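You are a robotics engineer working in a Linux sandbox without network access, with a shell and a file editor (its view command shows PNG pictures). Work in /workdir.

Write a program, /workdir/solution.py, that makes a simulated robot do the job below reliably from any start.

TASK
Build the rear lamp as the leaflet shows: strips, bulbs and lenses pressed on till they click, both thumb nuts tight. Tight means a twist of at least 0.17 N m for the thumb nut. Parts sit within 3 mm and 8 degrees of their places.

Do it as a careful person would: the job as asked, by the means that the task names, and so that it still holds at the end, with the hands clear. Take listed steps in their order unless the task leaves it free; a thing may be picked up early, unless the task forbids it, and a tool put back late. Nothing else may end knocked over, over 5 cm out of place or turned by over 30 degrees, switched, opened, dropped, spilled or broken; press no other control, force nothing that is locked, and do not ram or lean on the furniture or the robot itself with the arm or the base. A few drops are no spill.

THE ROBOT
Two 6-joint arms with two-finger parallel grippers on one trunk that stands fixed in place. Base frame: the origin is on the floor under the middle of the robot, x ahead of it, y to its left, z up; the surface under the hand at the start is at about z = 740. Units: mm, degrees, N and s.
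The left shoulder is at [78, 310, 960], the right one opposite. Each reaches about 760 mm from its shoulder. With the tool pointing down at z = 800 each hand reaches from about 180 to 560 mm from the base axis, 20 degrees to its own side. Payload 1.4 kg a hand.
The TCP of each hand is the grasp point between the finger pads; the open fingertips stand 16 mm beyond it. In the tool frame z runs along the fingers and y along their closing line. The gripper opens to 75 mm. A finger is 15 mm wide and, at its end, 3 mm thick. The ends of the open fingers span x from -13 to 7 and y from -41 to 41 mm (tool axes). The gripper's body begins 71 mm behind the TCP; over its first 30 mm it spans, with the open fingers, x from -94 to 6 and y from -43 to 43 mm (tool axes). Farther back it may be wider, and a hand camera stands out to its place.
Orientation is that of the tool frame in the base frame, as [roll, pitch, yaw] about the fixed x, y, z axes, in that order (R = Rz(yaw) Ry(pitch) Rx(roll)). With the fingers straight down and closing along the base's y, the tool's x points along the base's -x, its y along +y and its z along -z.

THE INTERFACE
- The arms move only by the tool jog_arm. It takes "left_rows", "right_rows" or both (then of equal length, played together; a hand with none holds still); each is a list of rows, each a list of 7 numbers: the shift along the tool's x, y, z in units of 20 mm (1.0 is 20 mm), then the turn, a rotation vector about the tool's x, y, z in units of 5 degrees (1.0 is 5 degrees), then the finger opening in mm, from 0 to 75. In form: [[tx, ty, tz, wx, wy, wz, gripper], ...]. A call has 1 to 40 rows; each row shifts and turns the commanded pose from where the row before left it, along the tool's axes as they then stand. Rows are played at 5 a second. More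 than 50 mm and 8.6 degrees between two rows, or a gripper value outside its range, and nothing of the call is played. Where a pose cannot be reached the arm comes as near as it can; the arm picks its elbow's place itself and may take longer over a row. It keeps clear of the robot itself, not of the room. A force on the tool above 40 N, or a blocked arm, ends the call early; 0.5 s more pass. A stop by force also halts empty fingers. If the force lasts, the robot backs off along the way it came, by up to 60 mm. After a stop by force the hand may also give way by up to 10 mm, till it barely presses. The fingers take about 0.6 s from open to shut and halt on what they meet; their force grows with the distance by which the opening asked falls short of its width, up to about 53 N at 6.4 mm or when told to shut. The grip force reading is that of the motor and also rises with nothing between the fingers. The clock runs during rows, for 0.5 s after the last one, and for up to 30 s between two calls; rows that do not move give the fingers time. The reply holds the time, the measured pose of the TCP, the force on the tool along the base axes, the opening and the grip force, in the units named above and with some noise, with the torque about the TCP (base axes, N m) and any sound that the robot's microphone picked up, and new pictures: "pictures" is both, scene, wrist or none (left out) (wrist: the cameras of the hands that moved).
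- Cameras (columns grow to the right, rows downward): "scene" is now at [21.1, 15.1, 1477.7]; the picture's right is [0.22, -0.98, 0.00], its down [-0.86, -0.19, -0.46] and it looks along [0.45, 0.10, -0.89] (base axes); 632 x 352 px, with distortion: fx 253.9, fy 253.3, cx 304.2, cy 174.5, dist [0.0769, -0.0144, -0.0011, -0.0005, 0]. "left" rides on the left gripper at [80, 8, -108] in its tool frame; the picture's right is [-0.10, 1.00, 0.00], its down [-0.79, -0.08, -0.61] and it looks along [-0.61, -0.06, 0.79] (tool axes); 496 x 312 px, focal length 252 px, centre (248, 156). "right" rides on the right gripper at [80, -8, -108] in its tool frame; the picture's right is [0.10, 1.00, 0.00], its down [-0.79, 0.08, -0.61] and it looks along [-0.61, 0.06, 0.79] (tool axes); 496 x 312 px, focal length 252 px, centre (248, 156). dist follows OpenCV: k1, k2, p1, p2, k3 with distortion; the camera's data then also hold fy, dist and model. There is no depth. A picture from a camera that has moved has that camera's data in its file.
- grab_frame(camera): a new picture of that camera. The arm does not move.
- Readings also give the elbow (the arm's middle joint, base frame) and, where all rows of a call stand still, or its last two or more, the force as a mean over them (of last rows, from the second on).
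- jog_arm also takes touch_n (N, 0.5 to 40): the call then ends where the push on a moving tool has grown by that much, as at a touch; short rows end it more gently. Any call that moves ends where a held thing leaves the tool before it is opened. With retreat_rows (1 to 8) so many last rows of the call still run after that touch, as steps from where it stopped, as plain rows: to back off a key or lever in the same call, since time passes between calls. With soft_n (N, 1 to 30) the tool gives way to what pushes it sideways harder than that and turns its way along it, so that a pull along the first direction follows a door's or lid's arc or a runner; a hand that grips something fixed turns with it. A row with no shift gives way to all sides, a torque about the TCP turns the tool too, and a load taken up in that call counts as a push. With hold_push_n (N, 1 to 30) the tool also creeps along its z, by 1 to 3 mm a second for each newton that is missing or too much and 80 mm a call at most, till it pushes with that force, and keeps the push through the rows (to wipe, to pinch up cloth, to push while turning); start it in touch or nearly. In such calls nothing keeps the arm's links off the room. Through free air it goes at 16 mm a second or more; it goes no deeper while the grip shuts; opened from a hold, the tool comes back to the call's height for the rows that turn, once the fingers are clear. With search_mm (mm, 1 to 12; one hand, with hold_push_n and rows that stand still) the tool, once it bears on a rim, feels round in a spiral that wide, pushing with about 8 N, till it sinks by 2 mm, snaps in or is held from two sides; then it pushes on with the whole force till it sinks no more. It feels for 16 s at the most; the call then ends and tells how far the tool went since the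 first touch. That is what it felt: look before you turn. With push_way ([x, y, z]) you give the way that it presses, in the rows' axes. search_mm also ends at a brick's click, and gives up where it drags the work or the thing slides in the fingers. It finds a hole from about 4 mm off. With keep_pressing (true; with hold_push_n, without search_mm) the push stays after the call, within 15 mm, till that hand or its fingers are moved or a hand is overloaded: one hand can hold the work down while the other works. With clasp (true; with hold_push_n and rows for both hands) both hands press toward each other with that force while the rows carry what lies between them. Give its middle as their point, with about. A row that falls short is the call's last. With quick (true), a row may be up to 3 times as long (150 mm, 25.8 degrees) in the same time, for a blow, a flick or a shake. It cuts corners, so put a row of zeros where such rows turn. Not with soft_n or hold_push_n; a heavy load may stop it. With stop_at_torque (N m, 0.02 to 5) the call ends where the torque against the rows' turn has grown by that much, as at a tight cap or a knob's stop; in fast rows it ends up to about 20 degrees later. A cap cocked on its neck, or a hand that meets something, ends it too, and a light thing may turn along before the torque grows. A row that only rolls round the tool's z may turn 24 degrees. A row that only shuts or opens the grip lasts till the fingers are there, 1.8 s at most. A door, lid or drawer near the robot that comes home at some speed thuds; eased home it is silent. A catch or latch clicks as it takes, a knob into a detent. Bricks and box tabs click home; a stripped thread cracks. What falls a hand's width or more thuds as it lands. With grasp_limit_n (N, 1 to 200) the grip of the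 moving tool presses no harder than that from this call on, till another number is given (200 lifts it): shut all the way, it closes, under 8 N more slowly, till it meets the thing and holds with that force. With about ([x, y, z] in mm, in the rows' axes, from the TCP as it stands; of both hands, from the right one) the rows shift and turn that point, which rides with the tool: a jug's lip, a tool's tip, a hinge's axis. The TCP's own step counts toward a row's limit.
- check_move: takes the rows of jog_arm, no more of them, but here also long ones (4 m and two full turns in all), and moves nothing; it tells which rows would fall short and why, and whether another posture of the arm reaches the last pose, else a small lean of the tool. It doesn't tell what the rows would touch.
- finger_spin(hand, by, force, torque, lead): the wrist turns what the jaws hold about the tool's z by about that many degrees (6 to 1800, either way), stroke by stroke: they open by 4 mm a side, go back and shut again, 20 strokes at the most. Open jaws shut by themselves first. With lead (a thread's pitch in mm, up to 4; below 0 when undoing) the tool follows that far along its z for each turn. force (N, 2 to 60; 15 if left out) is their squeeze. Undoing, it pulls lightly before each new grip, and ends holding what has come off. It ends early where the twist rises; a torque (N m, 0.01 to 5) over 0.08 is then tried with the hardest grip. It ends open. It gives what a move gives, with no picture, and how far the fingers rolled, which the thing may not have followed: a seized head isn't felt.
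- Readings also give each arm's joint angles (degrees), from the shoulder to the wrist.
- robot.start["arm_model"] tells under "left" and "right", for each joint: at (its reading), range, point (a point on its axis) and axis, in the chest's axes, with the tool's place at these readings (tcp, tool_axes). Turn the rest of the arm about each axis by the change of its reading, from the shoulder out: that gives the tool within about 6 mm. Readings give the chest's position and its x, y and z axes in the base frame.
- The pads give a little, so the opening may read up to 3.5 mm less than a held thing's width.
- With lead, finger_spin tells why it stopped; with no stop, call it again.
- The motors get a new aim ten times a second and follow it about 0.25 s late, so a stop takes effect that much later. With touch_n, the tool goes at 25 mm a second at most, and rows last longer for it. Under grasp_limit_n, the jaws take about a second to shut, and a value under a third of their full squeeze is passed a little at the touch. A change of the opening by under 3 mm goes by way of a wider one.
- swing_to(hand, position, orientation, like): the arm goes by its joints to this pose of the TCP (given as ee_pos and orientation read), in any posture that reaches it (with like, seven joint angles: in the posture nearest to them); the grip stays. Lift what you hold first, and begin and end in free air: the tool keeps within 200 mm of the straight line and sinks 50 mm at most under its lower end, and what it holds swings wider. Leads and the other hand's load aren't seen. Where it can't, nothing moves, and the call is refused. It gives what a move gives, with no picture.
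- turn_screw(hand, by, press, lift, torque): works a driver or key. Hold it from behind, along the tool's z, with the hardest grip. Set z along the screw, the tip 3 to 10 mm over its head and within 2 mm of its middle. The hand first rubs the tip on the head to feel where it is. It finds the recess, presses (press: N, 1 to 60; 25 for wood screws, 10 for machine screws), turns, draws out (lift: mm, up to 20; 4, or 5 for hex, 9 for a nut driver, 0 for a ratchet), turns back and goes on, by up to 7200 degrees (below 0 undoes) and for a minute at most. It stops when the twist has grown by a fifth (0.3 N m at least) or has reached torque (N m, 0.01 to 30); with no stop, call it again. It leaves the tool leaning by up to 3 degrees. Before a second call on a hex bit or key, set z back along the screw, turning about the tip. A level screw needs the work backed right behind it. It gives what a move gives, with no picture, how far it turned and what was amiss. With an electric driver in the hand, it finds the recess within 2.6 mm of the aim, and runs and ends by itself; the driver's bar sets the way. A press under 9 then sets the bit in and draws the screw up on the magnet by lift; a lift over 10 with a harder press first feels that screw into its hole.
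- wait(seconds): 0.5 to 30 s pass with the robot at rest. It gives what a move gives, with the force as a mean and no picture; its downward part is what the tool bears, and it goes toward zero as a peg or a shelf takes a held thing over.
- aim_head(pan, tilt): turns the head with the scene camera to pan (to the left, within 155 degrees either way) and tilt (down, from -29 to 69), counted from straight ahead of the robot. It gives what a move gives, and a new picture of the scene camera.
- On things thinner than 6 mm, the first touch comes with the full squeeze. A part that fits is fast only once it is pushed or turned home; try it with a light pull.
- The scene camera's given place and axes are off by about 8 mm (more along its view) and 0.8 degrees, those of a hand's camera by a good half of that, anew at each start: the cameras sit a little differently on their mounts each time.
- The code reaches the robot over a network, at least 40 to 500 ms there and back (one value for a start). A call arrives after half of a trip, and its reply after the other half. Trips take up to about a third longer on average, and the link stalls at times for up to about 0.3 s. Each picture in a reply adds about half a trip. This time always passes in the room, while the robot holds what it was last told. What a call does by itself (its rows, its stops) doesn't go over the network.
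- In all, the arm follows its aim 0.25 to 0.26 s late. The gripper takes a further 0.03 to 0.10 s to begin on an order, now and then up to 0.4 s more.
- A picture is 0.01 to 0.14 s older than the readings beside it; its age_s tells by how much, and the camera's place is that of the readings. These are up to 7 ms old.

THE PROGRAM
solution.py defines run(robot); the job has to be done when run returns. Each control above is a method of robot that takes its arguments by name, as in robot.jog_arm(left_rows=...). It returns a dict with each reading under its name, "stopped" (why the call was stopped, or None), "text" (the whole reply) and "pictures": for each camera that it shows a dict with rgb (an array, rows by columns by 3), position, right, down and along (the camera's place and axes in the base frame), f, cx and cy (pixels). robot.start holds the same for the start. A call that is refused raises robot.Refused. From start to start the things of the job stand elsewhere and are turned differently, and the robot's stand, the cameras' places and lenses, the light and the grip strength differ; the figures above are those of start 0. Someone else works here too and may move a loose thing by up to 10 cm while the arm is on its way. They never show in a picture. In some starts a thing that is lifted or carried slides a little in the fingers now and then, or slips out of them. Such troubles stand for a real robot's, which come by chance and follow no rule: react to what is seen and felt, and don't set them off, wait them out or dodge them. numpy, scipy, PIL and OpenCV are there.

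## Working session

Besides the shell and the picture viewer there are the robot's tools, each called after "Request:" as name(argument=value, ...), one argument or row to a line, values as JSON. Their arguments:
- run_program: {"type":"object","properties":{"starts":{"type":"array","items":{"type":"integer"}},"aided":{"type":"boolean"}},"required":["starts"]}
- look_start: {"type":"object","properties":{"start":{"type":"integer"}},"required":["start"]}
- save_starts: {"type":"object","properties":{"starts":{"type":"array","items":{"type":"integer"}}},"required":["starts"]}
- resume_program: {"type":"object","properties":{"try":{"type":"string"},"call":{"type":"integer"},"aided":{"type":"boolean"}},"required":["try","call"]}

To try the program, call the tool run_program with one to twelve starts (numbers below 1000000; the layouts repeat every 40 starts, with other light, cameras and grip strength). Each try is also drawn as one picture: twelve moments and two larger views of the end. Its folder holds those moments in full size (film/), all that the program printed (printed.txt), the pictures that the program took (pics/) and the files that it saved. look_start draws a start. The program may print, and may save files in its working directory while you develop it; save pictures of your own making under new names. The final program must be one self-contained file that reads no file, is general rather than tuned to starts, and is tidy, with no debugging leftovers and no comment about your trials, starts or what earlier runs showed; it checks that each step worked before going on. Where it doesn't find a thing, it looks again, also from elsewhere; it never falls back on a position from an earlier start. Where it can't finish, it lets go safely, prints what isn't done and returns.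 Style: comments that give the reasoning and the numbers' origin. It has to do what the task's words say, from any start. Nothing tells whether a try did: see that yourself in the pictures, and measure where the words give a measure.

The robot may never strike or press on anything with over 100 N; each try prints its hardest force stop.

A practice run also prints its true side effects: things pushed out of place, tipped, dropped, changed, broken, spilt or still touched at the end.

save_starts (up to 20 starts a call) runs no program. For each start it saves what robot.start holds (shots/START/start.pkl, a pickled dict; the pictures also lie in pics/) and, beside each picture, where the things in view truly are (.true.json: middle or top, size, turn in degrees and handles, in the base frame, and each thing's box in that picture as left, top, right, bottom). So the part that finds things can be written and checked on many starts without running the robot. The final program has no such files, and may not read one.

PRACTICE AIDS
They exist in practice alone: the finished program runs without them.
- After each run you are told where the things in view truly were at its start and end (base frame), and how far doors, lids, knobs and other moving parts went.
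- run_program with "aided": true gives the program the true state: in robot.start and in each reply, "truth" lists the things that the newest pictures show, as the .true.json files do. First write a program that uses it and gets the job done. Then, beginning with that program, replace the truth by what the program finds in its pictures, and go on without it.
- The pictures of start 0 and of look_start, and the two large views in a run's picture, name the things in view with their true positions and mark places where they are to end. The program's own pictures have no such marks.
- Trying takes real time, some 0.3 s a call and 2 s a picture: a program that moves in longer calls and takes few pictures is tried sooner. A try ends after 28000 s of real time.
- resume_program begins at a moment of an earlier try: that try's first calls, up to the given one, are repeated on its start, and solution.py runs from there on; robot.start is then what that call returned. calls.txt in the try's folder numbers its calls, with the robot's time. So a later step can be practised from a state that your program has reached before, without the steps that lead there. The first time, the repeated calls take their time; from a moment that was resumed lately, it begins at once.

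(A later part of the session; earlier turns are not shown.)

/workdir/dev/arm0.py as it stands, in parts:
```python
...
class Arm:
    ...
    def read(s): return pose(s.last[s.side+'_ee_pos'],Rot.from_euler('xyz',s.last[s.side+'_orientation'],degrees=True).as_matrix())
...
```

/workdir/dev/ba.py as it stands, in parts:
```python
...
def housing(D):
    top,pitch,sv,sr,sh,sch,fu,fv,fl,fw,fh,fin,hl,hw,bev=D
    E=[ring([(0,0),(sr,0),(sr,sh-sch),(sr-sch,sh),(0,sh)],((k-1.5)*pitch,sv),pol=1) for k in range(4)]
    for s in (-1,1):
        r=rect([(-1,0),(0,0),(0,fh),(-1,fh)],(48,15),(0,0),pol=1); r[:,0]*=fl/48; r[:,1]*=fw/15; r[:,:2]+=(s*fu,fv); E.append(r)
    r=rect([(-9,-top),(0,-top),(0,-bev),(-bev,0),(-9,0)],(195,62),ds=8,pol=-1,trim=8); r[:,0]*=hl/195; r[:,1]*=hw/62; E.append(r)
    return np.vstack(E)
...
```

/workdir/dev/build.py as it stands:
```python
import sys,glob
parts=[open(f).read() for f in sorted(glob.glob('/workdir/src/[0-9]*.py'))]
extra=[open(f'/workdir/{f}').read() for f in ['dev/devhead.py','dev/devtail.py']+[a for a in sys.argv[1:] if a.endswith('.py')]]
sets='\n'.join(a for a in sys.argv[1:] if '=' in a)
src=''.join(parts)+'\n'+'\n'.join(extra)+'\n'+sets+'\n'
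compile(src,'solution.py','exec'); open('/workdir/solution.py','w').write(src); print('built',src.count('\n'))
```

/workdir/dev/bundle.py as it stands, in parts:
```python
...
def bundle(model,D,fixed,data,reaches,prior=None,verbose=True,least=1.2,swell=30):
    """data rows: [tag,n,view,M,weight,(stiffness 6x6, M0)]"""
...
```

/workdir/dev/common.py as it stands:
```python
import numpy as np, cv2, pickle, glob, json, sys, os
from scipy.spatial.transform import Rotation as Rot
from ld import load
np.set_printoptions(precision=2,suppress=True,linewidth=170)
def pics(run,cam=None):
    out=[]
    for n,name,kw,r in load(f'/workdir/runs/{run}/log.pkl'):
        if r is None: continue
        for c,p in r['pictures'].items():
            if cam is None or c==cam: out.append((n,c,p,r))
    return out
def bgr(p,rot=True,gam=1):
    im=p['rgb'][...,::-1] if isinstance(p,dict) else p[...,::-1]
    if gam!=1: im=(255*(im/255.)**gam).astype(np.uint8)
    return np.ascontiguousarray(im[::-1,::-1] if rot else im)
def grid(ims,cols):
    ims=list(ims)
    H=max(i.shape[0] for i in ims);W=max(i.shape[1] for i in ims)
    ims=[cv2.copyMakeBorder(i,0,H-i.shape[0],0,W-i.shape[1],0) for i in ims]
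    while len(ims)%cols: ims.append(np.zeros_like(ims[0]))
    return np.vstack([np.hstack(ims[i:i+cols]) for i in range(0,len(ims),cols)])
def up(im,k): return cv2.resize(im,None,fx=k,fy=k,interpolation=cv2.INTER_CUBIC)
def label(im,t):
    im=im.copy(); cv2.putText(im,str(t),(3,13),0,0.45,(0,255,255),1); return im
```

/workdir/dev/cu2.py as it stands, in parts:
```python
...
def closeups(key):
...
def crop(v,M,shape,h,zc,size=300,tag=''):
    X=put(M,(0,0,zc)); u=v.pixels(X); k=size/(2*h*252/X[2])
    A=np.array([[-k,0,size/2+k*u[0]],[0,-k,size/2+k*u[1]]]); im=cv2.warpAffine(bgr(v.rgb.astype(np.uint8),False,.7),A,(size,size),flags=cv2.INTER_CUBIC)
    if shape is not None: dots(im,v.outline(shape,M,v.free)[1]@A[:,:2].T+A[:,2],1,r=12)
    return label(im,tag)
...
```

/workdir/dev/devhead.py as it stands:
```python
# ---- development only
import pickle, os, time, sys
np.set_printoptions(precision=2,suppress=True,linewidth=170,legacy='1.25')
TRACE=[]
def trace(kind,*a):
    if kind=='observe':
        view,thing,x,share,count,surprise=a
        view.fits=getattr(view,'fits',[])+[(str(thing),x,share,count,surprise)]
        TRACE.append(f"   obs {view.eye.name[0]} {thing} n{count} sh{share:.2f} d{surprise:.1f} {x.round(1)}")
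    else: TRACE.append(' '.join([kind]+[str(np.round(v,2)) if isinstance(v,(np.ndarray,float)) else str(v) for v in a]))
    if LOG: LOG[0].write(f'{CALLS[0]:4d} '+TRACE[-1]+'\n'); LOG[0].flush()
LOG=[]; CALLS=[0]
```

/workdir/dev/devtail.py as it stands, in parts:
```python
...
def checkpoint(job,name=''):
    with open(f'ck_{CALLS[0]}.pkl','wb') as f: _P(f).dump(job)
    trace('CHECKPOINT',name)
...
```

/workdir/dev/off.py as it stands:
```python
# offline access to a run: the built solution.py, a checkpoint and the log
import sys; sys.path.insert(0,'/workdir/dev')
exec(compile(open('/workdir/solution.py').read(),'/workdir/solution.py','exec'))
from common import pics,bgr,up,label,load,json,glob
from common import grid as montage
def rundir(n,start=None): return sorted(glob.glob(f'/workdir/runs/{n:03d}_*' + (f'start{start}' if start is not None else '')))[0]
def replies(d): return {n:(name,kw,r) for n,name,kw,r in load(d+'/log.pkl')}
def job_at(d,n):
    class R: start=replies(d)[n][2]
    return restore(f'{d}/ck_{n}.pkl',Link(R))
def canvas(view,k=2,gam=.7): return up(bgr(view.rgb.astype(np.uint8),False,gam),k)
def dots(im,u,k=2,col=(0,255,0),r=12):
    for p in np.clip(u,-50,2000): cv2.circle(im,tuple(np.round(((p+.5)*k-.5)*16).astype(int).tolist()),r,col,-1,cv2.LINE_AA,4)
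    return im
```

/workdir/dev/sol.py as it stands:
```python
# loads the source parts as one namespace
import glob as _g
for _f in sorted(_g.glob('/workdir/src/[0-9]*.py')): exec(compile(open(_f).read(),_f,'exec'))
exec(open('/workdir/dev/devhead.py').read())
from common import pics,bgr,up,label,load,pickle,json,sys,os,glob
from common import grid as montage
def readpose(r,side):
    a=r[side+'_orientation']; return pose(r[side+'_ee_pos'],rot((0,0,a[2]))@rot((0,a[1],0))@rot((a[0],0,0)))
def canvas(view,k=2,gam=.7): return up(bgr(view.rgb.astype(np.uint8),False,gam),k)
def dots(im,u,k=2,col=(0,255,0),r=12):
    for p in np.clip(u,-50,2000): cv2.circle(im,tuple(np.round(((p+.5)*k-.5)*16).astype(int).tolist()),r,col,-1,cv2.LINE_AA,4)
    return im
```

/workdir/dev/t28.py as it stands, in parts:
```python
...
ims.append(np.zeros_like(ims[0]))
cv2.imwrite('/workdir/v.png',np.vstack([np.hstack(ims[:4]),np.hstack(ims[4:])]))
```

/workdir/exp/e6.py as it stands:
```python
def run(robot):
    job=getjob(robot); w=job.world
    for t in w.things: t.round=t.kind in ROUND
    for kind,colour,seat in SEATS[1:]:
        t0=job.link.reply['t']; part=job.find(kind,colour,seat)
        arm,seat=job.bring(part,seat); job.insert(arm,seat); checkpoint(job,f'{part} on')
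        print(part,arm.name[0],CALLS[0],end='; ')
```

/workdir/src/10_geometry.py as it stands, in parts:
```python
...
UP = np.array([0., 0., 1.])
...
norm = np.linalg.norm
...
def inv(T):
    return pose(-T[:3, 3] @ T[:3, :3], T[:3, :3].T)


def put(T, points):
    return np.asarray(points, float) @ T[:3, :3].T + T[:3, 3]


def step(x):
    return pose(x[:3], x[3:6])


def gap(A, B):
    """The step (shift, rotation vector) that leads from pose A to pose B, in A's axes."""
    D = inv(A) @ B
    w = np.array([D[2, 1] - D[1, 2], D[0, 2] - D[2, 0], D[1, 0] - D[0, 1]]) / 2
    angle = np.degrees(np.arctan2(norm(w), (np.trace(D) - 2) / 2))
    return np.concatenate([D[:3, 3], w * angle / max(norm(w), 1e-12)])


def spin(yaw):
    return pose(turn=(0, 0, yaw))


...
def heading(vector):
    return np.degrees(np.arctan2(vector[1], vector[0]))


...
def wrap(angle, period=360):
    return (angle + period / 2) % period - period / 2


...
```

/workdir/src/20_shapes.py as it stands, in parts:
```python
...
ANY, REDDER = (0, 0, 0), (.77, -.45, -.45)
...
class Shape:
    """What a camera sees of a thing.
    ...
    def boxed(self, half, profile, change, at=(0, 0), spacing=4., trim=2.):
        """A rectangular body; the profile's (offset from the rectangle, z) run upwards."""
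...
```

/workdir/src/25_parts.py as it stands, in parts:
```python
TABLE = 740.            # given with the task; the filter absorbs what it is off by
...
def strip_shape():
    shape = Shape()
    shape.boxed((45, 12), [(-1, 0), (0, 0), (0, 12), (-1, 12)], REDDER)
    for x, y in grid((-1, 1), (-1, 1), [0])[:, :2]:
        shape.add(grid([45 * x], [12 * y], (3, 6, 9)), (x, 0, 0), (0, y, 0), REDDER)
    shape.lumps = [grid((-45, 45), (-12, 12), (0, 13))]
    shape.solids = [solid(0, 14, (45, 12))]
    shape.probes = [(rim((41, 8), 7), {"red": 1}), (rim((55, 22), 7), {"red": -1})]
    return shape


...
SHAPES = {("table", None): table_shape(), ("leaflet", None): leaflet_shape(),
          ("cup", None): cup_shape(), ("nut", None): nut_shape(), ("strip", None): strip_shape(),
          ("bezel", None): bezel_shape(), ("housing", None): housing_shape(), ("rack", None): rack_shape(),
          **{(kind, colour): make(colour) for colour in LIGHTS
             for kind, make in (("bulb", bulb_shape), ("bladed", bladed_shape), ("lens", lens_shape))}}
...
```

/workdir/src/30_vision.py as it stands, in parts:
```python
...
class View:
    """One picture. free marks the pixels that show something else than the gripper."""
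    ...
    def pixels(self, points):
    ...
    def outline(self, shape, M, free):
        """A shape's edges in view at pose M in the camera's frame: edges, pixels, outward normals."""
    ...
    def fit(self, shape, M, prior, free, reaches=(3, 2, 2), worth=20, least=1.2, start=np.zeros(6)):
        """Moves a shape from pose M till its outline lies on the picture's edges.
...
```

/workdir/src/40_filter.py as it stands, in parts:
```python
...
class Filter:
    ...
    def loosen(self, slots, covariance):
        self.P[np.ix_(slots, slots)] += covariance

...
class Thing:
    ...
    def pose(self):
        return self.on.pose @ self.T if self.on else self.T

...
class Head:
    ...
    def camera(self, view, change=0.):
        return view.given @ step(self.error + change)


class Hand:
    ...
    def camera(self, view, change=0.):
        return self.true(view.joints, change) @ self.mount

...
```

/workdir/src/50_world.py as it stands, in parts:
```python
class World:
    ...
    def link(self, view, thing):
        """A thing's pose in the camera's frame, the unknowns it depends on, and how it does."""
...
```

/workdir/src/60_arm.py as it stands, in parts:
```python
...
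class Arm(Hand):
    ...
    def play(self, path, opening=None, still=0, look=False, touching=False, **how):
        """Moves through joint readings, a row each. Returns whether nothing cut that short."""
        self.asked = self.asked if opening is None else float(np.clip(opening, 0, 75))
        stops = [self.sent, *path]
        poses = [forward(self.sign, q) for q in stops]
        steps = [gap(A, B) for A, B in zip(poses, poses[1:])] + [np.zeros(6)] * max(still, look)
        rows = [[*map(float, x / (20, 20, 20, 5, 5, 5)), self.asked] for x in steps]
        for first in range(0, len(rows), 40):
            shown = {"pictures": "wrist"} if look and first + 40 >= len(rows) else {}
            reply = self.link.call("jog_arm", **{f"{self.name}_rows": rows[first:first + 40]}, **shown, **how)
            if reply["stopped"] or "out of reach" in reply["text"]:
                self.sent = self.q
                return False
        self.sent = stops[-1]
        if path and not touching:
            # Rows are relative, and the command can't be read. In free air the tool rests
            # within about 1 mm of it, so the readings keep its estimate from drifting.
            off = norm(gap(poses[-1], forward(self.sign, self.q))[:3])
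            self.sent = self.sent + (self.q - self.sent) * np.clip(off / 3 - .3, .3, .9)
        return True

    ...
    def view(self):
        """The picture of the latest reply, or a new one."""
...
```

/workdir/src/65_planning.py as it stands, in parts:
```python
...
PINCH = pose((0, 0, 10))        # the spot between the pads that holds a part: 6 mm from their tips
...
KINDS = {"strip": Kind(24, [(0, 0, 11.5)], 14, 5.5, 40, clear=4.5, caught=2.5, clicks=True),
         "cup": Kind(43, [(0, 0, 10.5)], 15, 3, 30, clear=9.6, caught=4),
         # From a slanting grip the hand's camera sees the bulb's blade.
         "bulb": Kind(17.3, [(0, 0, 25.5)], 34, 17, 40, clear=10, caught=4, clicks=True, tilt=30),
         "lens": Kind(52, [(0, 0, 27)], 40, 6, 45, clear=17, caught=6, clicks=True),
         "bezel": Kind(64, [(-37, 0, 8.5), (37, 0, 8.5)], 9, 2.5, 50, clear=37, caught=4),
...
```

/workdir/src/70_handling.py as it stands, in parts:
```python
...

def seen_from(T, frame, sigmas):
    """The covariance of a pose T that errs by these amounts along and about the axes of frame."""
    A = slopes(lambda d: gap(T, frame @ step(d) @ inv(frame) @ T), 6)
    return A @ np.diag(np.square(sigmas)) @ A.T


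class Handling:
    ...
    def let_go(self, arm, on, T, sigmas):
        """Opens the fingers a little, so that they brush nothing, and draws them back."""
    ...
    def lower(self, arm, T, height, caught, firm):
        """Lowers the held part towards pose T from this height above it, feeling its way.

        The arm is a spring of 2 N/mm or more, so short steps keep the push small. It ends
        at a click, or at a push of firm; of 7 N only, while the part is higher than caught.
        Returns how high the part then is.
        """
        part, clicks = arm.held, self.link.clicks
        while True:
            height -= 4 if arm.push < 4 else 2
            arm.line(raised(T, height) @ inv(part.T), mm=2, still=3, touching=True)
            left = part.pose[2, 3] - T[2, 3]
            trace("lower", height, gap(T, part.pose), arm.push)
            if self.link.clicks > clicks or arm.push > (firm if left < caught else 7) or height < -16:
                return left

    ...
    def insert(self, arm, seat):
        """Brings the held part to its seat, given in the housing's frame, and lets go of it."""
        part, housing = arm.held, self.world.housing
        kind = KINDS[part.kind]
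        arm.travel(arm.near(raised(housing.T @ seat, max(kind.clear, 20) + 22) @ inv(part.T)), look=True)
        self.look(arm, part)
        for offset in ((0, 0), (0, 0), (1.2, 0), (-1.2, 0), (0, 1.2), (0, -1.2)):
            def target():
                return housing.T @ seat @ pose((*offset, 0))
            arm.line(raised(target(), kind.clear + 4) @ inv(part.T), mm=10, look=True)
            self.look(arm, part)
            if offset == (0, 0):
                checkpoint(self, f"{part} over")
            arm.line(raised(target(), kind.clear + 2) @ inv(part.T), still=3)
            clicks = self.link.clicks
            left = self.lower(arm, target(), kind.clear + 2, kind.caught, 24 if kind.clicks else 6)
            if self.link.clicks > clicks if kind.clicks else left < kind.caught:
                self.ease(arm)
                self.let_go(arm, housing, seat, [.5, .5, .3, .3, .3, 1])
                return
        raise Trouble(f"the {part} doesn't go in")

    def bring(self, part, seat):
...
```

Request:
resume_program(
  try="015_start0",
  call=36,
)

```text
start 0: the program crashed; ended at 194 s after 67 calls; force stops 0; side effects: rl strip1 is still touched; picture: runs/016_start0/film.png
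truly, at the start (base frame, mm): lamp housing middle [435.0, 150.0, 764.0], turned -90.0 degrees; reflector cup middle [550.0, 251.0, 747.0], turned -39.0 degrees; reflector cup middle [522.0, 471.0, 747.0], turned 138.0 degrees; reflector cup middle [577.0, -154.0, 747.0], turned -86.0 degrees; reflector cup middle [578.0, 25.0, 747.0], turned 146.0 degrees; bezel middle [299.0, 129.0, 744.0], turned 91.0 degrees; orange bulb middle [336.0, -102.0, 757.0], turned 132.0 degrees; orange lens middle [431.0, 419.0, 760.0], turned -159.0 degrees; red bulb middle [556.0, -266.0, 757.0], turned -157.0 degrees; red lens middle [618.0, 500.0, 760.0], turned -163.0 degrees; white bulb middle [375.0, -73.0, 757.0], turned 111.0 degrees; clear lens middle [252.0, 453.0, 760.0], turned 125.0 degrees; red bulb middle [379.0, -198.0, 757.0], turned -54.0 degrees; red lens middle [463.0, 556.0, 760.0], turned 178.0 degrees; thumb nut middle [533.0, 118.0, 747.0], turned 91.0 degrees; reflex strip middle [357.0, 574.0, 747.0], turned 152.0 degrees
truly, at the end (base frame, mm): lamp housing middle [435.0, 150.0, 764.0], turned -90.0 degrees; reflector cup middle [550.0, 251.0, 747.0], turned -39.0 degrees; reflector cup middle [522.0, 471.0, 747.0], turned 138.0 degrees; reflector cup middle [578.0, 25.0, 747.0], turned 146.0 degrees; bezel middle [299.0, 129.0, 744.0], turned 91.0 degrees; orange bulb middle [336.0, -102.0, 757.0], turned 132.0 degrees; orange lens middle [431.0, 419.0, 760.0], turned -159.0 degrees; red bulb middle [556.0, -266.0, 757.0], turned -157.0 degrees; red lens middle [618.0, 500.0, 760.0], turned -163.0 degrees; white bulb middle [375.0, -73.0, 757.0], turned 111.0 degrees; clear lens middle [252.0, 453.0, 760.0], turned 125.0 degrees; red lens middle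 [463.0, 556.0, 760.0], turned 178.0 degrees; thumb nut middle [533.0, 118.0, 747.0], turned 91.0 degrees; reflex strip middle [394.0, 250.0, 771.0], turned 90.0 degrees; thumb nut middle [249.0, -111.0, 747.0], turned 52.0 degrees; reflex strip middle [394.0, 45.0, 773.0], turned 90.0 degrees
Traceback (most recent call last):
  File "solution.py", line 1486, in run
    arm,seat=job.bring(part,seat); job.insert(arm,seat); checkpoint(job,f'{part} on')
                                   ~~~~~~~~~~^^^^^^^^^^
  File "solution.py", line 1363, in insert
    raise Trouble(f"the {part} doesn't go in")
<run_path>.Trouble: the strip doesn't go in
```

```bash
cd /workdir; grep -v jog_arm runs/016_start0/trace.txt | cut -c1-150 | head -52; grep "error\|mount\|obs r\|housing \[" runs/015_start0/trace.txt | cut -c1-150
```

```text
  36 plan strip right direct 0.0 [ 282. -217.  740.]
  38    obs r housing n15 sh1.00 d2.1 [ 1.6 -0.3 -4.6 -0.2 -0.3 -0.2]
  38    obs r strip n66 sh0.94 d1.0 [ 1.7  0.7 -1.6 -0.2 -0.1  0.1]
  39    obs r housing n0 sh0.00 d0.0 [0. 0. 0. 0. 0. 0.]
  39    obs r strip n66 sh0.85 d1.8 [-1.4  1.7  1.1  0.3  0.2 -0.1]
  40 at grip [-0.72 -0.1  -0.73 -0.21 -0.02 -0.17]
  43    obs r housing n173 sh0.81 d1.3 [ 1.4 -0.8 -0.1 -0.  -0.1  0. ]
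  43    obs r strip n66 sh0.88 d1.9 [ 1.4  0.2  0.1 -0.   0.9  0.1]
  44    obs r housing n141 sh0.78 d0.9 [ 0.1 -0.4 -0.1  0.   0.  -0. ]
  44    obs r strip n66 sh0.85 d0.8 [-0.1  0.   0.3 -0.   0.3  0. ]
  44 CHECKPOINT strip over
  46 lower 2.5 [-1.06  0.16  3.08  0.09  0.27 -0.2 ] 1.23
  47 lower -1.5 [-0.9   0.17  2.27  0.09  0.37 -0.2 ] 3.94
  48 lower -5.5 [-1.38  0.07  1.16  0.09  0.57 -0.2 ] 6.61
  49 lower -7.5 [-1.2  -0.15 -1.03 -0.01  0.57 -0.21] 7.7
  50 lower -9.5 [-1.4  -0.25 -1.33 -0.01  0.57 -0.21] 9.46
  51 lower -11.5 [-1.81 -0.48 -1.91 -0.11  0.57 -0.21] 13.15
  52 lower -13.5 [-1.91 -0.45 -2.12 -0.01  0.57 -0.21] 14.05
  53 lower -15.5 [-2.22 -0.41 -2.6  -0.21  0.58 -0.21] 17.67
  54 lower -17.5 [-2.16 -0.38 -2.92 -0.11  0.67 -0.21] 17.49
  55    obs r housing n135 sh0.67 d2.1 [ 0.4  0.8  0.1  0.2  0.  -0.1]
  55    obs r strip n66 sh0.53 d0.5 [-0.1  0.   0.2 -0.   0.1  0. ]
  55 CHECKPOINT strip over
  57 lower 2.5 [-0.39 -0.17  3.67  0.07 -0.   -0.12] 0.08
  58 lower -1.5 [-0.05 -0.02  0.76  0.17  0.1  -0.12] 1.75
  59 lower -5.5 [-0.6  -0.42 -0.35  0.17  0.2  -0.12] 5.27
  60 lower -7.5 [-0.94 -0.55 -0.64  0.07  0.3  -0.12] 8.71
  61 lower -9.5 [-0.74 -0.18 -1.23 -0.03  0.3  -0.12] 9.01
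  62 lower -11.5 [-0.68  0.06 -1.64  0.07  0.4  -0.02] 11.73
  63 lower -13.5 [-1.29 -0.18 -1.93 -0.03  0.4  -0.12] 14.51
  64 lower -15.5 [-1.19 -0.07 -2.23 -0.03  0.4  -0.12] 15.53
  65 lower -17.5 [-1.4   0.23 -2.83 -0.03  0.4  -0.02] 19.11
  66    obs r housing n141 sh0.72 d1.2 [-0.4 -0.1  0.1  0.1  0.1  0. ]
  66    obs r strip n66 sh0.56 d0.8 [-0.2  0.   0.3 -0.   0.2  0. ]
  68 lower 2.5 [ 0.69 -0.51  3.74  0.01  0.06  0.05] 0.67
  69 lower -1.5 [0.02 0.41 0.84 0.01 0.16 0.05] 3.77
  70 lower -5.5 [-0.12  0.28 -0.05 -0.08  0.26  0.05] 6.84
  71 lower -7.5 [-0.46  0.08 -0.35 -0.08  0.36  0.05] 8.37
  72 lower -9.5 [-0.73  0.05 -0.84 -0.18  0.27  0.04] 10.24
  73 lower -11.5 [-0.77  0.09 -1.35 -0.08  0.37  0.05] 12.25
  74 lower -13.5 [-1.08  0.26 -1.84 -0.18  0.37  0.04] 16.94
  75 lower -15.5 [-1.31  0.06 -2.14 -0.18  0.47  0.04] 17.09
  76 lower -17.5 [-1.42  0.06 -2.74 -0.18  0.47  0.04] 20.35
  77    obs r housing n128 sh0.83 d1.9 [ 0.3  0.7  0.4  0.1 -0.  -0.1]
  77    obs r strip n66 sh0.52 d0.5 [-0.1  0.   0.2 -0.   0.1  0. ]
  79 lower 2.5 [ 1.27 -0.57  3.37  0.01 -0.02  0.06] 0.75
  80 lower -1.5 [ 0.94 -0.15  0.78  0.01 -0.02  0.06] 2.67
  81 lower -5.5 [ 0.33 -0.08 -0.01 -0.09 -0.01  0.06] 6.28
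  82 lower -7.5 [ 0.29 -0.01 -0.55 -0.49 -0.21  0.04] 8.65
  83 lower -9.5 [ 0.05  0.09 -0.96 -0.49 -0.11  0.04] 11.71
  84 lower -11.5 [-0.29  0.13 -1.37 -0.39 -0.01  0.05] 13.11
  85 lower -13.5 [-0.09  0.33 -1.77 -0.39 -0.01  0.05] 14.03
   6 mount [ 77.61   8.75 -99.34] 0.93
  13 error [-0.11  0.58 -0.1  -0.93 -0.89  4.76 -1.91 -4.67  0.96]
  16 mount [  79.21   -5.73 -102.4 ] 0.97
  17    obs r housing n209 sh0.92 d0.8 [ 0.8 -0.1 -2.9 -1.6 -0.1 -0.4]
  18    obs r housing n355 sh0.84 d1.4 [-2.2 -1.4  0.9 -0.2  0.2  0. ]
  19    obs r housing n389 sh0.92 d1.6 [-0.2  2.1 -0.4  0.2 -0.1 -0.3]
  20    obs r housing n446 sh0.84 d1.1 [-1.8  0.4  0.1 -0.1  0.2 -0. ]
  22 error [ 0.16 -0.2   0.38 -1.28  1.08 -0.58 -1.79 -2.6  -0.59]
  22 housing [435.0, 150.0, 764.0] -90.0 [433.7  147.44 739.94] -90.1
```

```bash
cd /workdir/dev; cat >> off.py <<'E'
def overlay(job,arm,r,things=None,k=2,crop=None):
    v=View(r['pictures'][arm.name]); job.link.reply=r; v.joints=arm.q; v.opening=arm.opening; v.eye=arm
    im=cv2.resize(canvas(v,1,.7),None,fx=k,fy=k,interpolation=cv2.INTER_CUBIC)
    for t in things or job.world.things:
        if t.kind in('table',): continue
        M=inv(arm.camera(v))@t.pose
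        dots(im,v.outline(t.shape,M,v.free)[1],k,(0,255,0) if t.on is not arm else (255,255,0),int(6*k))
    if crop is not None:
        c=v.pixels(put(inv(arm.mount),(0,0,16))).round().astype(int); a,b=crop
        im=im[max(0,k*(c[1]-b)):k*(c[1]+b),max(0,k*(c[0]-a)):k*(c[0]+a)]
    return im
E
python - <<'E'
from off import *
d=rundir(16); R=replies(d); ims=[]
for n in (44,55):
    job=job_at(d,n); ims.append(overlay(job,job.right,R[n][2],k=3,crop=(105,110)))
cv2.imwrite('/workdir/v.png',np.hstack(ims))
E
```

```text
(no output)
```

View /workdir/v.png

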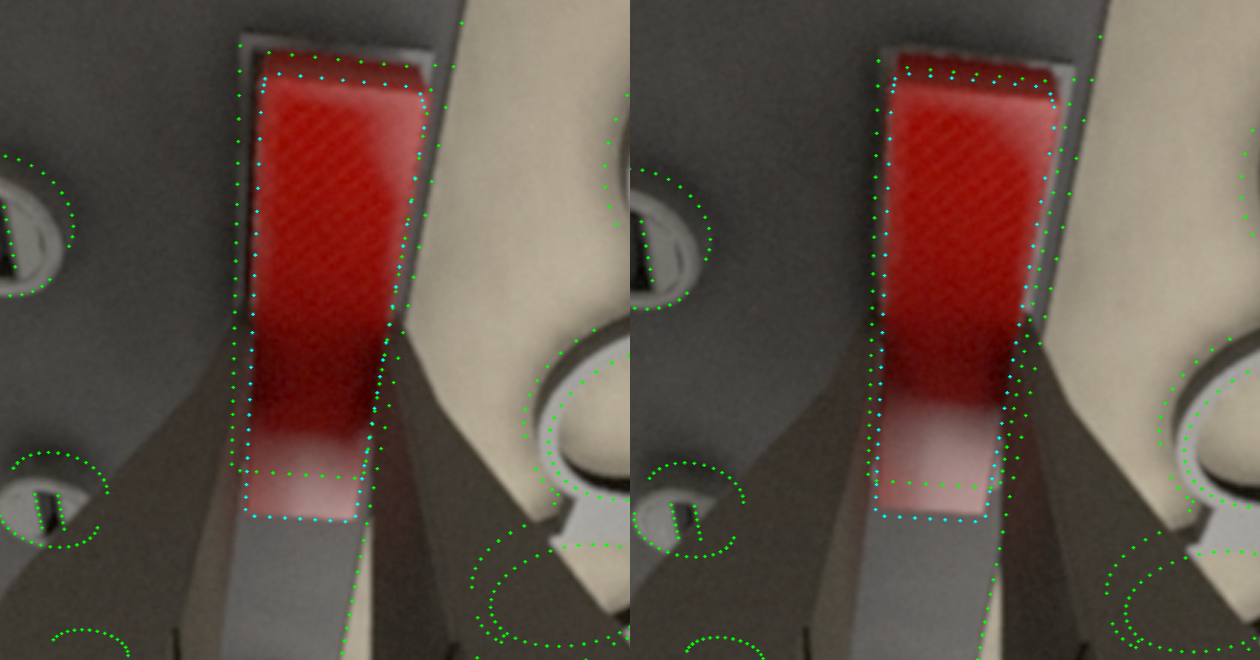

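```bash
cd /workdir/dev; grep -v "obs" ../runs/016_start0/trace.txt | head -9 | cut -c1-200;  python - <<'E'
from off import *
d=rundir(16); R=replies(d); ims=[]
job=job_at(d,44); arm=job.right; b=arm.held
print('in hand',gap(DOWN4:=pose(turn=np.diag([-1.,1,-1])),b.T), b.T[:3,3])
for n in (43,44,55):
    job.link.reply=R[n][2]; v=arm.view()
    M=inv(arm.mount)@b.T
    x,P,sh,c=v.fit(b.shape,M,np.diag(np.square([6,2,6,1,4,2])),v.inner,(10,8,5,3,2,2),60)
    print(n,x,sh,c,np.sqrt(np.diag(P)))
    im=cv2.resize(canvas(v,1,.7),None,fx=3,fy=3,interpolation=cv2.INTER_CUBIC); dots(im,v.outline(b.shape,M@step(x),v.inner)[1],3,(255,255,0),18)
    if n==43: ims.append(im[150:750,560:940])
for n in (38,39):
    v=View(R[n][2]['pictures']['right']); im=cv2.resize(canvas(v,1,.7),None,fx=3,fy=3,interpolation=cv2.INTER_CUBIC); ims.append(im[50:650,560:940])
cv2.imwrite('/workdir/v.png',np.hstack(ims))
E
```

```text
  36 plan strip right direct 0.0 [ 282. -217.  740.]
  37 jog_arm l 22  t=82.4 p=[76.5, 514.6, 976.4] F=[-0.3, 0.5, -0.1] Mz=-0.02 o=32.1 g=0.0
  38 jog_arm r 13  t=85.7 p=[281.6, -218.5, 810.8] F=[0.2, 0.2, -0.6] Mz=-0.02 o=38.0 g=0.1
  39 jog_arm r 4  t=87.4 p=[280.5, -215.3, 769.9] F=[-2.5, -2.4, 1.5] Mz=0.02 o=38.0 g=0.0
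  40 jog_arm r 4  t=89.0 p=[280.5, -215.4, 758.7] F=[-0.68, -0.05, 1.01] Mz=-0.02 o=38.0 g=0.0
  40 at grip [-0.72 -0.1  -0.73 -0.21 -0.02 -0.17]
  41 jog_arm r 2 {'grasp_limit_n': 40} t=90.5 p=[280.5, -215.5, 758.8] F=[-0.24, 0.02, 0.04] Mz=0.01 o=23.2 g=35.5
  42 jog_arm r 4  t=92.0 p=[280.6, -215.2, 792.4] F=[-1.5, -1.7, -0.8] Mz=0.04 o=23.2 g=35.1
  43 jog_arm r 17  t=96.2 p=[392.1, 44.7, 830.4] F=[-0.7, 0.7, -0.8] Mz=0.03 o=23.2 g=35.7
in hand [  0.68   0.11 -21.86  -0.24   1.13   0.  ] [-0.68  0.11 21.86]
43 [ 0.   -0.16  0.03 -0.83 -0.04  0.02] 0.9090909090909093 66 [0.35 0.13 0.64 0.64 0.37 0.07]
44 [-0.54 -0.08  1.14 -0.42  0.95  0.05] 0.8484848484848485 66 [0.35 0.12 0.61 0.61 0.34 0.07]
55 [ 0.51  0.13 -0.14  0.26  3.09 -0.01] 0.7575757575757577 66 [0.41 0.14 0.65 0.68 0.34 0.07]
```

View /workdir/v.png

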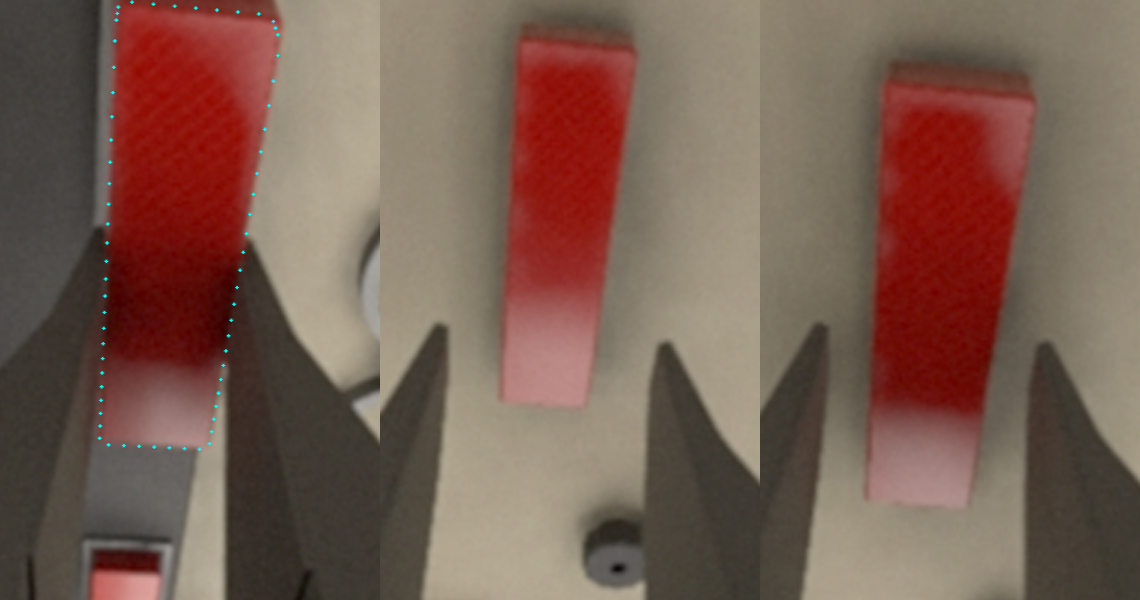

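```bash
cd /workdir/dev; cat bundle.py cu2.py; head -c 1200 t10.py
```

```text
from sol import *
def bundle(model,D,fixed,data,reaches,prior=None,verbose=True,least=1.2,swell=30):
    """data rows: [tag,n,view,M,weight,(stiffness 6x6, M0)]"""
    names=list(D); D=np.array(list(D.values()),float); free=[j for j in range(len(D)) if names[j] not in fixed]
    def mk(D):
        s=model(**dict(zip(names,D))); s.edges=np.c_[s.edges,np.arange(len(s.edges))]; return s
    for it,reach in enumerate(reaches):
        S0=mk(D); dE=[]
        for j in free:
            E=mk(D+1e-4*np.eye(len(D))[j]).edges
            dE.append((E-S0.edges)[:,:3]*10 if E.shape==S0.edges.shape else (S0.edges-mk(D-1e-4*np.eye(len(D))[j]).edges)[:,:3]*10)
        S=np.eye(len(free))*1e-1; g=np.zeros(len(free)); st=[]; R=[]; shares=[]; sw=[]
        for d in data:
            v,M=d[2],d[3]; e,at,nr=v.outline(S0,M,v.free)
            if len(e)<8: st.append(None); shares.append(0); continue
            dist,ok=v.nearest_edges(at,nr,e[:,9:12],reach,least); i=e[:,14].astype(int)
            f=lambda M,P:(v.pixels(put(M,P))*nr).sum(1); f0=f(M,e[:,:3])
            A=np.c_[slopes(lambda x:f(M@step(x),e[:,:3]),6),np.ones(len(e))]; B=np.stack([(f(M,e[:,:3]+q[i])-f0)/1e-3 for q in dE],1); r=-dist
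            w=ok/(1+(r/(reach/3))**2)**2*d[4]*e[:,13]; K=np.diag([1e-3]*6+[swell]); k=np.zeros(7)
            if len(d)>5: K[:6,:6]=d[5][0]; k[:6]=d[5][0]@gap(d[5][1],M)
            AA=np.linalg.inv(A.T@(A*w[:,None])+K); AB=A.T@(B*w[:,None]); Ar=A.T@(w*r)+k
            S+=B.T@(B*w[:,None])-AB.T@AA@AB; g+=B.T@(w*r)-AB.T@AA@Ar; st.append((AA,AB,Ar)); R.append(r[ok]); shares.append(np.mean(ok&(abs(r)<.8)))
        dD=-np.linalg.solve(S,g); D[free]+=dD
        for d,s in zip(data,st):
            if s: x=-s[0]@(s[2]+s[1]@dD); d[3]=d[3]@step(x); sw.append(x[6])
        if verbose and (it==len(reaches)-1 or it==len(reaches)//2): print(round(np.median(np.abs(np.concatenate(R))),3),round(np.mean(shares),2),'swell',np.mean(sw).round(2),dict(zip(names,D.round(2).tolist())))
    return dict(zip(names,D)),np.array(shares)
from replay import *
from bundle import bundle
CAL=pickle.load(open('cal6.pkl','rb'))
def closeups(key):
    out=[]
    for st in (41,43,44,47,55,64):
        L=load(f'/workdir/runs/006_start{st}/log.pkl'); w,hands=CAL[st]
        for k,(n,name,kw,r) in enumerate(L):
            if name=='note' and kw[0]=='closeup' and key in kw[1]['name']:
                j=k+1
                while j<len(L) and L[j][1]!='note' and not (L[j][3]['pictures']): j+=1
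                if j<len(L) and L[j][1]!='note':
                    for c,p in L[j][3]['pictures'].items():
                        t=kw[1]; v=handview(w,hands[c],p,L[j][3]); T=pose((*t['centre'][:2],round((t['centre'][2]-t['size'][2]/2-740)/6)*6+740),(0,0,t['yaw']))
                        out.append((st,L[j][0],v,T,t,w))
    return out
def crop(v,M,shape,h,zc,size=300,tag=''):
    X=put(M,(0,0,zc)); u=v.pixels(X); k=size/(2*h*252/X[2])
    A=np.array([[-k,0,size/2+k*u[0]],[0,-k,size/2+k*u[1]]]); im=cv2.warpAffine(bgr(v.rgb.astype(np.uint8),False,.7),A,(size,size),flags=cv2.INTER_CUBIC)
    if shape is not None: dots(im,v.outline(shape,M,v.free)[1]@A[:,:2].T+A[:,2],1,r=12)
    return label(im,tag)
if __name__=='__main__':
    ims=[]
    for key,h,zc in (('lens',42,20),('cup',30,7),('nut',20,7),('bulb',24,17)):
        C=closeups(key); C.sort(key=lambda c:norm(c[2].eye.camera(c[2])[:3,3]-c[3][:3,3])); n=0
        for st,k,v,T,t,w in C:
            M=inv(v.eye.camera(v))@T; u=v.pixels(put(M,(0,0,zc)))
            if not(60<u[0]<436 and 45<u[1]<200) or (key!='bulb' and 0): continue
            ims.append(crop(v,M,None,h,zc,300,f'{st}.{k} {t["name"]} {norm(M[:3,3]):.0f}')); n+=1
            if n==6: break
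        print(key,len(C),t)
    cv2.imwrite('../v/a.png',montage(ims,6))
from replay import *
out={}
for st in (41,43,44,47,55,64):
    w,head,v,info=start_world(*pics(f'006_start{st}','scene')[1][2:]); hands={}
    for side in ('left','right'):
        h=hands[side]=Hand(side); w.filter.add(h,h.SIGMAS); P=pics(f'006_start{st}',side); vs=[]
        for n,c,p,r in P[1:4]:
            v=View(p); v.opening=r[side+'_opening']; vs.append(v)
        h.mount,sh=h.find_mount(vs)
        k=8 if side=='left' else 7
        for n,c,p,r in P[4:]:
            v=handview(w,h,p,r); free=w.unhidden(v,None,[]); H=w.housing
            M,slots,A=w.link(v,H); S=w.filter.spread(slots,A)
            e,at,_=v.outline(H.shape,M,free)
            if len(e)<60: continue
            sd=np.sqrt(np.diag(S)); y=heading(H.T[:3,0]); start=None; re=(4,3,2,2); s=0
            if sd[:2].max()>8:
                s,start=w.search(v,H.shape,H.T[:3,3],min(60,4*sd[:2].max()+6),3,y+np.arange(-4,5)*max(1,sd[5]*.7),free); re=(10,7,5,3,2,2)
            ok=w.observe(v,H,free,start)
            _,x,share,cnt,md=v.fits[-1]
            print(st,side[0],n,'s%.2f'%s,'ok' if ok else 'NO',cnt,round(share,2),'d',round(md,1),x.round(1),sd.round(1))
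        print('   ',h.error.round(2))
    print(H.T[:3,3]
```

```bash
cd /workdir/dev; cat sol.py | head -14; cat > t30.py <<'E'
from cu2 import *
C=closeups('strip'); C.sort(key=lambda c:norm(c[2].eye.camera(c[2])[:3,3]-c[3][:3,3])); ims=[]; data=[]
def model(a=45,b=12,z0=1,h=12.5,a1=45,b1=12):
    s=Shape(); s.boxed((a,b),[(-1,z0),(0,z0),(0,h)],REDDER); n=len(s.edges)
    s.boxed((a1,b1),[(0,z0),(0,h),(-1,h)],ANY); s.edges[n:,12]=1
    return s
for st,k,v,T,t,w in C:
    M=inv(v.eye.camera(v))@T
    e,at,_=v.outline(model(),M,v.free)
    if len(e)>60: 
        x,P,sh,n=v.fit(SHAPES['strip',None],M,np.diag(np.square([3,3,1,.5,.5,2])),v.free,(8,5,3,2,2),40)
        if sh>.6: data.append([st,k,v,M@step(x),1,(np.diag(1/np.square([5,5,1,.4,.4,3]))*.09*3,M)])
print(len(C),len(data))
D,sh=bundle(model,dict(a=45,b=12,z0=1,h=12.5,a1=45,b1=12),['b'],data,[3,3,2,2,2,1.5,1.5,1.5]); print(sh.round(2))
for d in data[:12]:
    im=crop(d[2],d[3]@pose((35*np.sign(inv(d[3])[0,3]),0,0)),None,26,7,300,f'{d[0]}.{d[1]}'); ims.append(im)
cv2.imwrite('../v.png',montage(ims,4))
E
OMP_NUM_THREADS=1 python t30.py
```

```text
# loads the source parts as one namespace
import glob as _g
for _f in sorted(_g.glob('/workdir/src/[0-9]*.py')): exec(compile(open(_f).read(),_f,'exec'))
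exec(open('/workdir/dev/devhead.py').read())
from common import pics,bgr,up,label,load,pickle,json,sys,os,glob
from common import grid as montage
def readpose(r,side):
    a=r[side+'_orientation']; return pose(r[side+'_ee_pos'],rot((0,0,a[2]))@rot((0,a[1],0))@rot((a[0],0,0)))
def canvas(view,k=2,gam=.7): return up(bgr(view.rgb.astype(np.uint8),False,gam),k)
def dots(im,u,k=2,col=(0,255,0),r=12):
    for p in np.clip(u,-50,2000): cv2.circle(im,tuple(np.round(((p+.5)*k-.5)*16).astype(int).tolist()),r,col,-1,cv2.LINE_AA,4)
    return im
6 6
0.112 0.97 swell -0.01 {'a': 45.14, 'b': 12.0, 'z0': -2.02, 'h': 10.16, 'a1': 45.47, 'b1': 11.99}
0.109 0.97 swell -0.01 {'a': 45.46, 'b': 12.0, 'z0': -2.18, 'h': 9.97, 'a1': 45.52, 'b1': 11.99}
[0.93 0.9  0.98 1.   0.99 1.  ]
```

View /workdir/v.png

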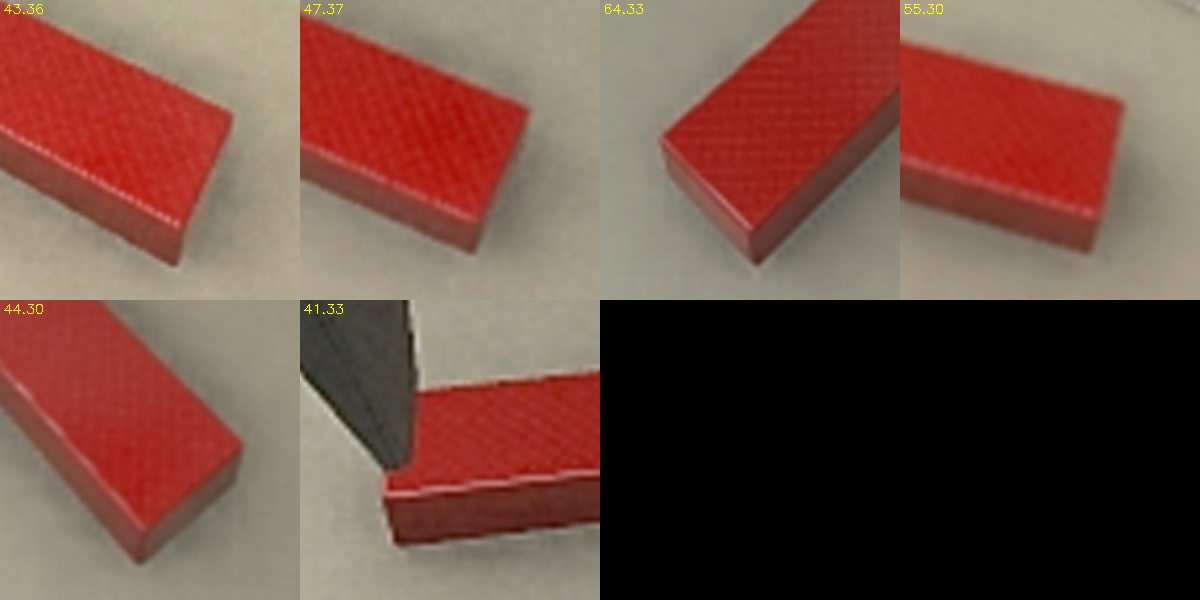

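```bash
cd /workdir/dev; cat > t31.py <<'E'
from cu2 import *
def model(a=45,b=12,z0=1,h=12.5,a1=45,b1=12):
    s=Shape(); s.boxed((a,b),[(-1,z0),(0,z0),(0,h)],REDDER); n=len(s.edges)
    s.boxed((a1,b1),[(0,z0),(0,h),(-1,h)],ANY); s.edges[n:,12]=1
    return s
for key,shape in (('strip',model(45,12,1,13)),('red lens',SHAPES['lens','red']),('cup',SHAPES['cup',None]),('nut',SHAPES['nut',None]),('bezel',SHAPES['bezel',None]),('red bulb',SHAPES['bulb','red'])):
    out=[]
    for st,k,v,T,t,w in closeups(key):
        M=inv(v.eye.camera(v))@T
        if norm(M[:3,3])>260: continue
        x,P,sh,n=v.fit(shape,M,np.diag(np.square([3,3,.5,.3,.3,2])),v.free,(8,5,3,2,2),40)
        x,P,sh,n=v.fit(shape,M,np.diag(np.square([6,6,6,.3,.3,2])),v.free,(3,2,2),40,start=x)
        if sh>.7 and n>25: out.append((x[2],norm(M[:3,3]),P[2,2]**.5))
    out=np.array(out); print(key,len(out),np.median(out,0),out[:,0].round(1)[:12])
E
OMP_NUM_THREADS=1 python t31.py
```

```text
strip 5 [ -0.5  220.27   0.74] [ 2.2 -1.2 -0.7  1.2 -0.5]
red lens 6 [  1.87 221.12   0.98] [ 2.6  1.3  2.4  4.8  0.5 -0.3]
cup 16 [ -0.41 220.88   0.63] [ 2.5 -0.9 -3.8 -1.7  1.8  0.7 -0.5  0.9 -1.6 -0.3 -1.5  0.6]
nut 6 [ -0.54 237.79   1.18] [ 2.   0.6 -1.3 -3.8 -0.5 -0.6]
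bezel 4 [  0.29 218.93   0.18] [-1.2  0.5  0.8  0.1]
red bulb 33 [ -1.8  200.68   1.64] [-0.7 -1.7 -2.3 -1.7 -3.3 -4.4 -1.7 -1.5 -2.3  0.3 -0.4 -1.1]
```

```bash
cd /workdir; python - <<'E'
p='src/25_parts.py'; s=open(p).read()
s=s.replace('''    shape.boxed((45, 12), [(-1, 0), (0, 0), (0, 12), (-1, 12)], REDDER)
''','''    shape.boxed((45, 12), [(0, .8), (0, 13.2), (-1, 13.2)], ANY)
    shape.edges[:, 12] = 1      # its sides mirror what is around, so the top stands out from them
    shape.boxed((45, 12), [(-1, .8), (0, .8), (0, 13.2)], REDDER)
''').replace("(3, 6, 9))","(4, 7, 10))")
open(p,'w').write(s)
p='src/70_handling.py'; s=open(p).read()
s=s.replace("left = part.pose[2, 3] - T[2, 3]\n","left = part.pose[2, 3] - T[2, 3] + FLEX * arm.push\n").replace('''def seen_from(''','''FLEX = .15      # mm by which a newton bends the arm without showing in its readings


def seen_from(''')
s=s.replace('''                self.let_go(arm, housing, seat, [.5, .5, .3, .3, .3, 1])
                return
''','''                self.let_go(arm, housing, seat, [.5, .5, .3, .3, .3, 1])
                return
            self.world.filter.loosen(part.slots, seen_from(part.T, PINCH, [1, .1, 1, .2, 3, 1]))
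''')
s=s.replace('''            if offset == (0, 0):
                checkpoint(self, f"{part} over")
''','''            compare(self, part, seat)
''')
open(p,'w').write(s)
p='dev/devtail.py'; s=open(p).read()
s+='''def true_pose(t):
    return pose((*t['centre'][:2],t['centre'][2]-t['size'][2]/2),(0,0,t['yaw']))
def compare(job,part,seat):
    """estimated against true pose of a held part, relative to its seat"""
    checkpoint(job,f'{part} over')
    tr=job.link.reply.get('truth') or []
    H=[t for t in tr if t['name']=='lamp housing']
    if H: job.trueH=pose((*H[0]['centre'][:2],TABLE),(0,0,H[0]['yaw']))
    if not hasattr(job,'trueH'): return
    H=job.trueH
    if abs(wrap(heading(H[:3,0])-heading(job.world.housing.T[:3,0])))>90: H=H@spin(180)
    E=inv(job.world.housing.T)@part.pose
    C=[inv(H)@true_pose(t) for t in tr if t['name'].endswith(part.kind)]
    if not C: return
    T=min(C,key=lambda T:norm(T[:3,3]-E[:3,3])); mid=put(E,(0,0,KINDS[part.kind].top/2))-UP*KINDS[part.kind].top/2
    if norm(T[:3,3]-E[:3,3])<20: trace('COMPARE',str(part),mid-T[:3,3],0. if part.round else wrap(heading(E[:3,0])-heading(T[:3,0]),180))
'''
open(p,'w').write(s)
E
python dev/build.py exp/base.py exp/e6.py "RESUME='/workdir/runs/015_start0/ck_36.pkl'"
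```

```text
built 1510
```

Request:
resume_program(
  try="015_start0",
  call=36,
  aided=true,
)

```text
start 0: the program crashed; ended at 145 s after 33 calls; force stops 0; side effects: none; picture: runs/017_start0/film.png
truly, at the start (base frame, mm): lamp housing middle [435.0, 150.0, 764.0], turned -90.0 degrees; reflector cup middle [550.0, 251.0, 747.0], turned -39.0 degrees; reflector cup middle [522.0, 471.0, 747.0], turned 138.0 degrees; reflector cup middle [577.0, -154.0, 747.0], turned -86.0 degrees; reflector cup middle [578.0, 25.0, 747.0], turned 146.0 degrees; bezel middle [299.0, 129.0, 744.0], turned 91.0 degrees; orange bulb middle [336.0, -102.0, 757.0], turned 132.0 degrees; orange lens middle [431.0, 419.0, 760.0], turned -159.0 degrees; red bulb middle [556.0, -266.0, 757.0], turned -157.0 degrees; red lens middle [618.0, 500.0, 760.0], turned -163.0 degrees; white bulb middle [375.0, -73.0, 757.0], turned 111.0 degrees; clear lens middle [252.0, 453.0, 760.0], turned 125.0 degrees; red bulb middle [379.0, -198.0, 757.0], turned -54.0 degrees; red lens middle [463.0, 556.0, 760.0], turned 178.0 degrees; thumb nut middle [533.0, 118.0, 747.0], turned 91.0 degrees; reflex strip middle [357.0, 574.0, 747.0], turned 152.0 degrees
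truly, at the end (base frame, mm): lamp housing middle [435.0, 150.0, 764.0], turned -90.0 degrees; reflector cup middle [545.0, 320.0, 747.0], turned -41.0 degrees; reflector cup middle [577.0, -154.0, 747.0], turned -86.0 degrees; reflector cup middle [578.0, 25.0, 747.0], turned 146.0 degrees; bezel middle [299.0, 129.0, 744.0], turned 91.0 degrees; orange bulb middle [336.0, -102.0, 757.0], turned 132.0 degrees; orange lens middle [431.0, 419.0, 760.0], turned -159.0 degrees; red bulb middle [556.0, -266.0, 757.0], turned -157.0 degrees; red lens middle [618.0, 500.0, 760.0], turned -163.0 degrees; white bulb middle [375.0, -73.0, 757.0], turned 111.0 degrees; red bulb middle [379.0, -198.0, 757.0], turned -54.0 degrees; red lens middle [463.0, 556.0, 760.0], turned 178.0 degrees; thumb nut middle [533.0, 118.0, 747.0], turned 91.0 degrees; reflex strip middle [394.0, 250.0, 771.0], turned 90.0 degrees; thumb nut middle [249.0, -111.0, 747.0], turned 52.0 degrees; reflex strip middle [394.0, 50.0, 771.0], turned 90.0 degrees
strip r 64; Traceback (most recent call last):
  File "<frozen runpy>", line 203, in _run_module_as_main
  File "<frozen runpy>", line 88, in _run_code
  File "solution.py", line 1507, in run
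    arm,seat=job.bring(part,seat); job.insert(arm,seat); checkpoint(job,f'{part} on')
             ~~~~~~~~~^^^^^^^^^^^
  File "solution.py", line 1378, in bring
    self.pick(arm, part, hold)
    ~~~~~~~~~^^^^^^^^^^^^^^^^^
  File "solution.py", line 1279, in pick
    raise Trouble(f"the fingers missed the {part}")
<run_path>.Trouble: the fingers missed the cup
```

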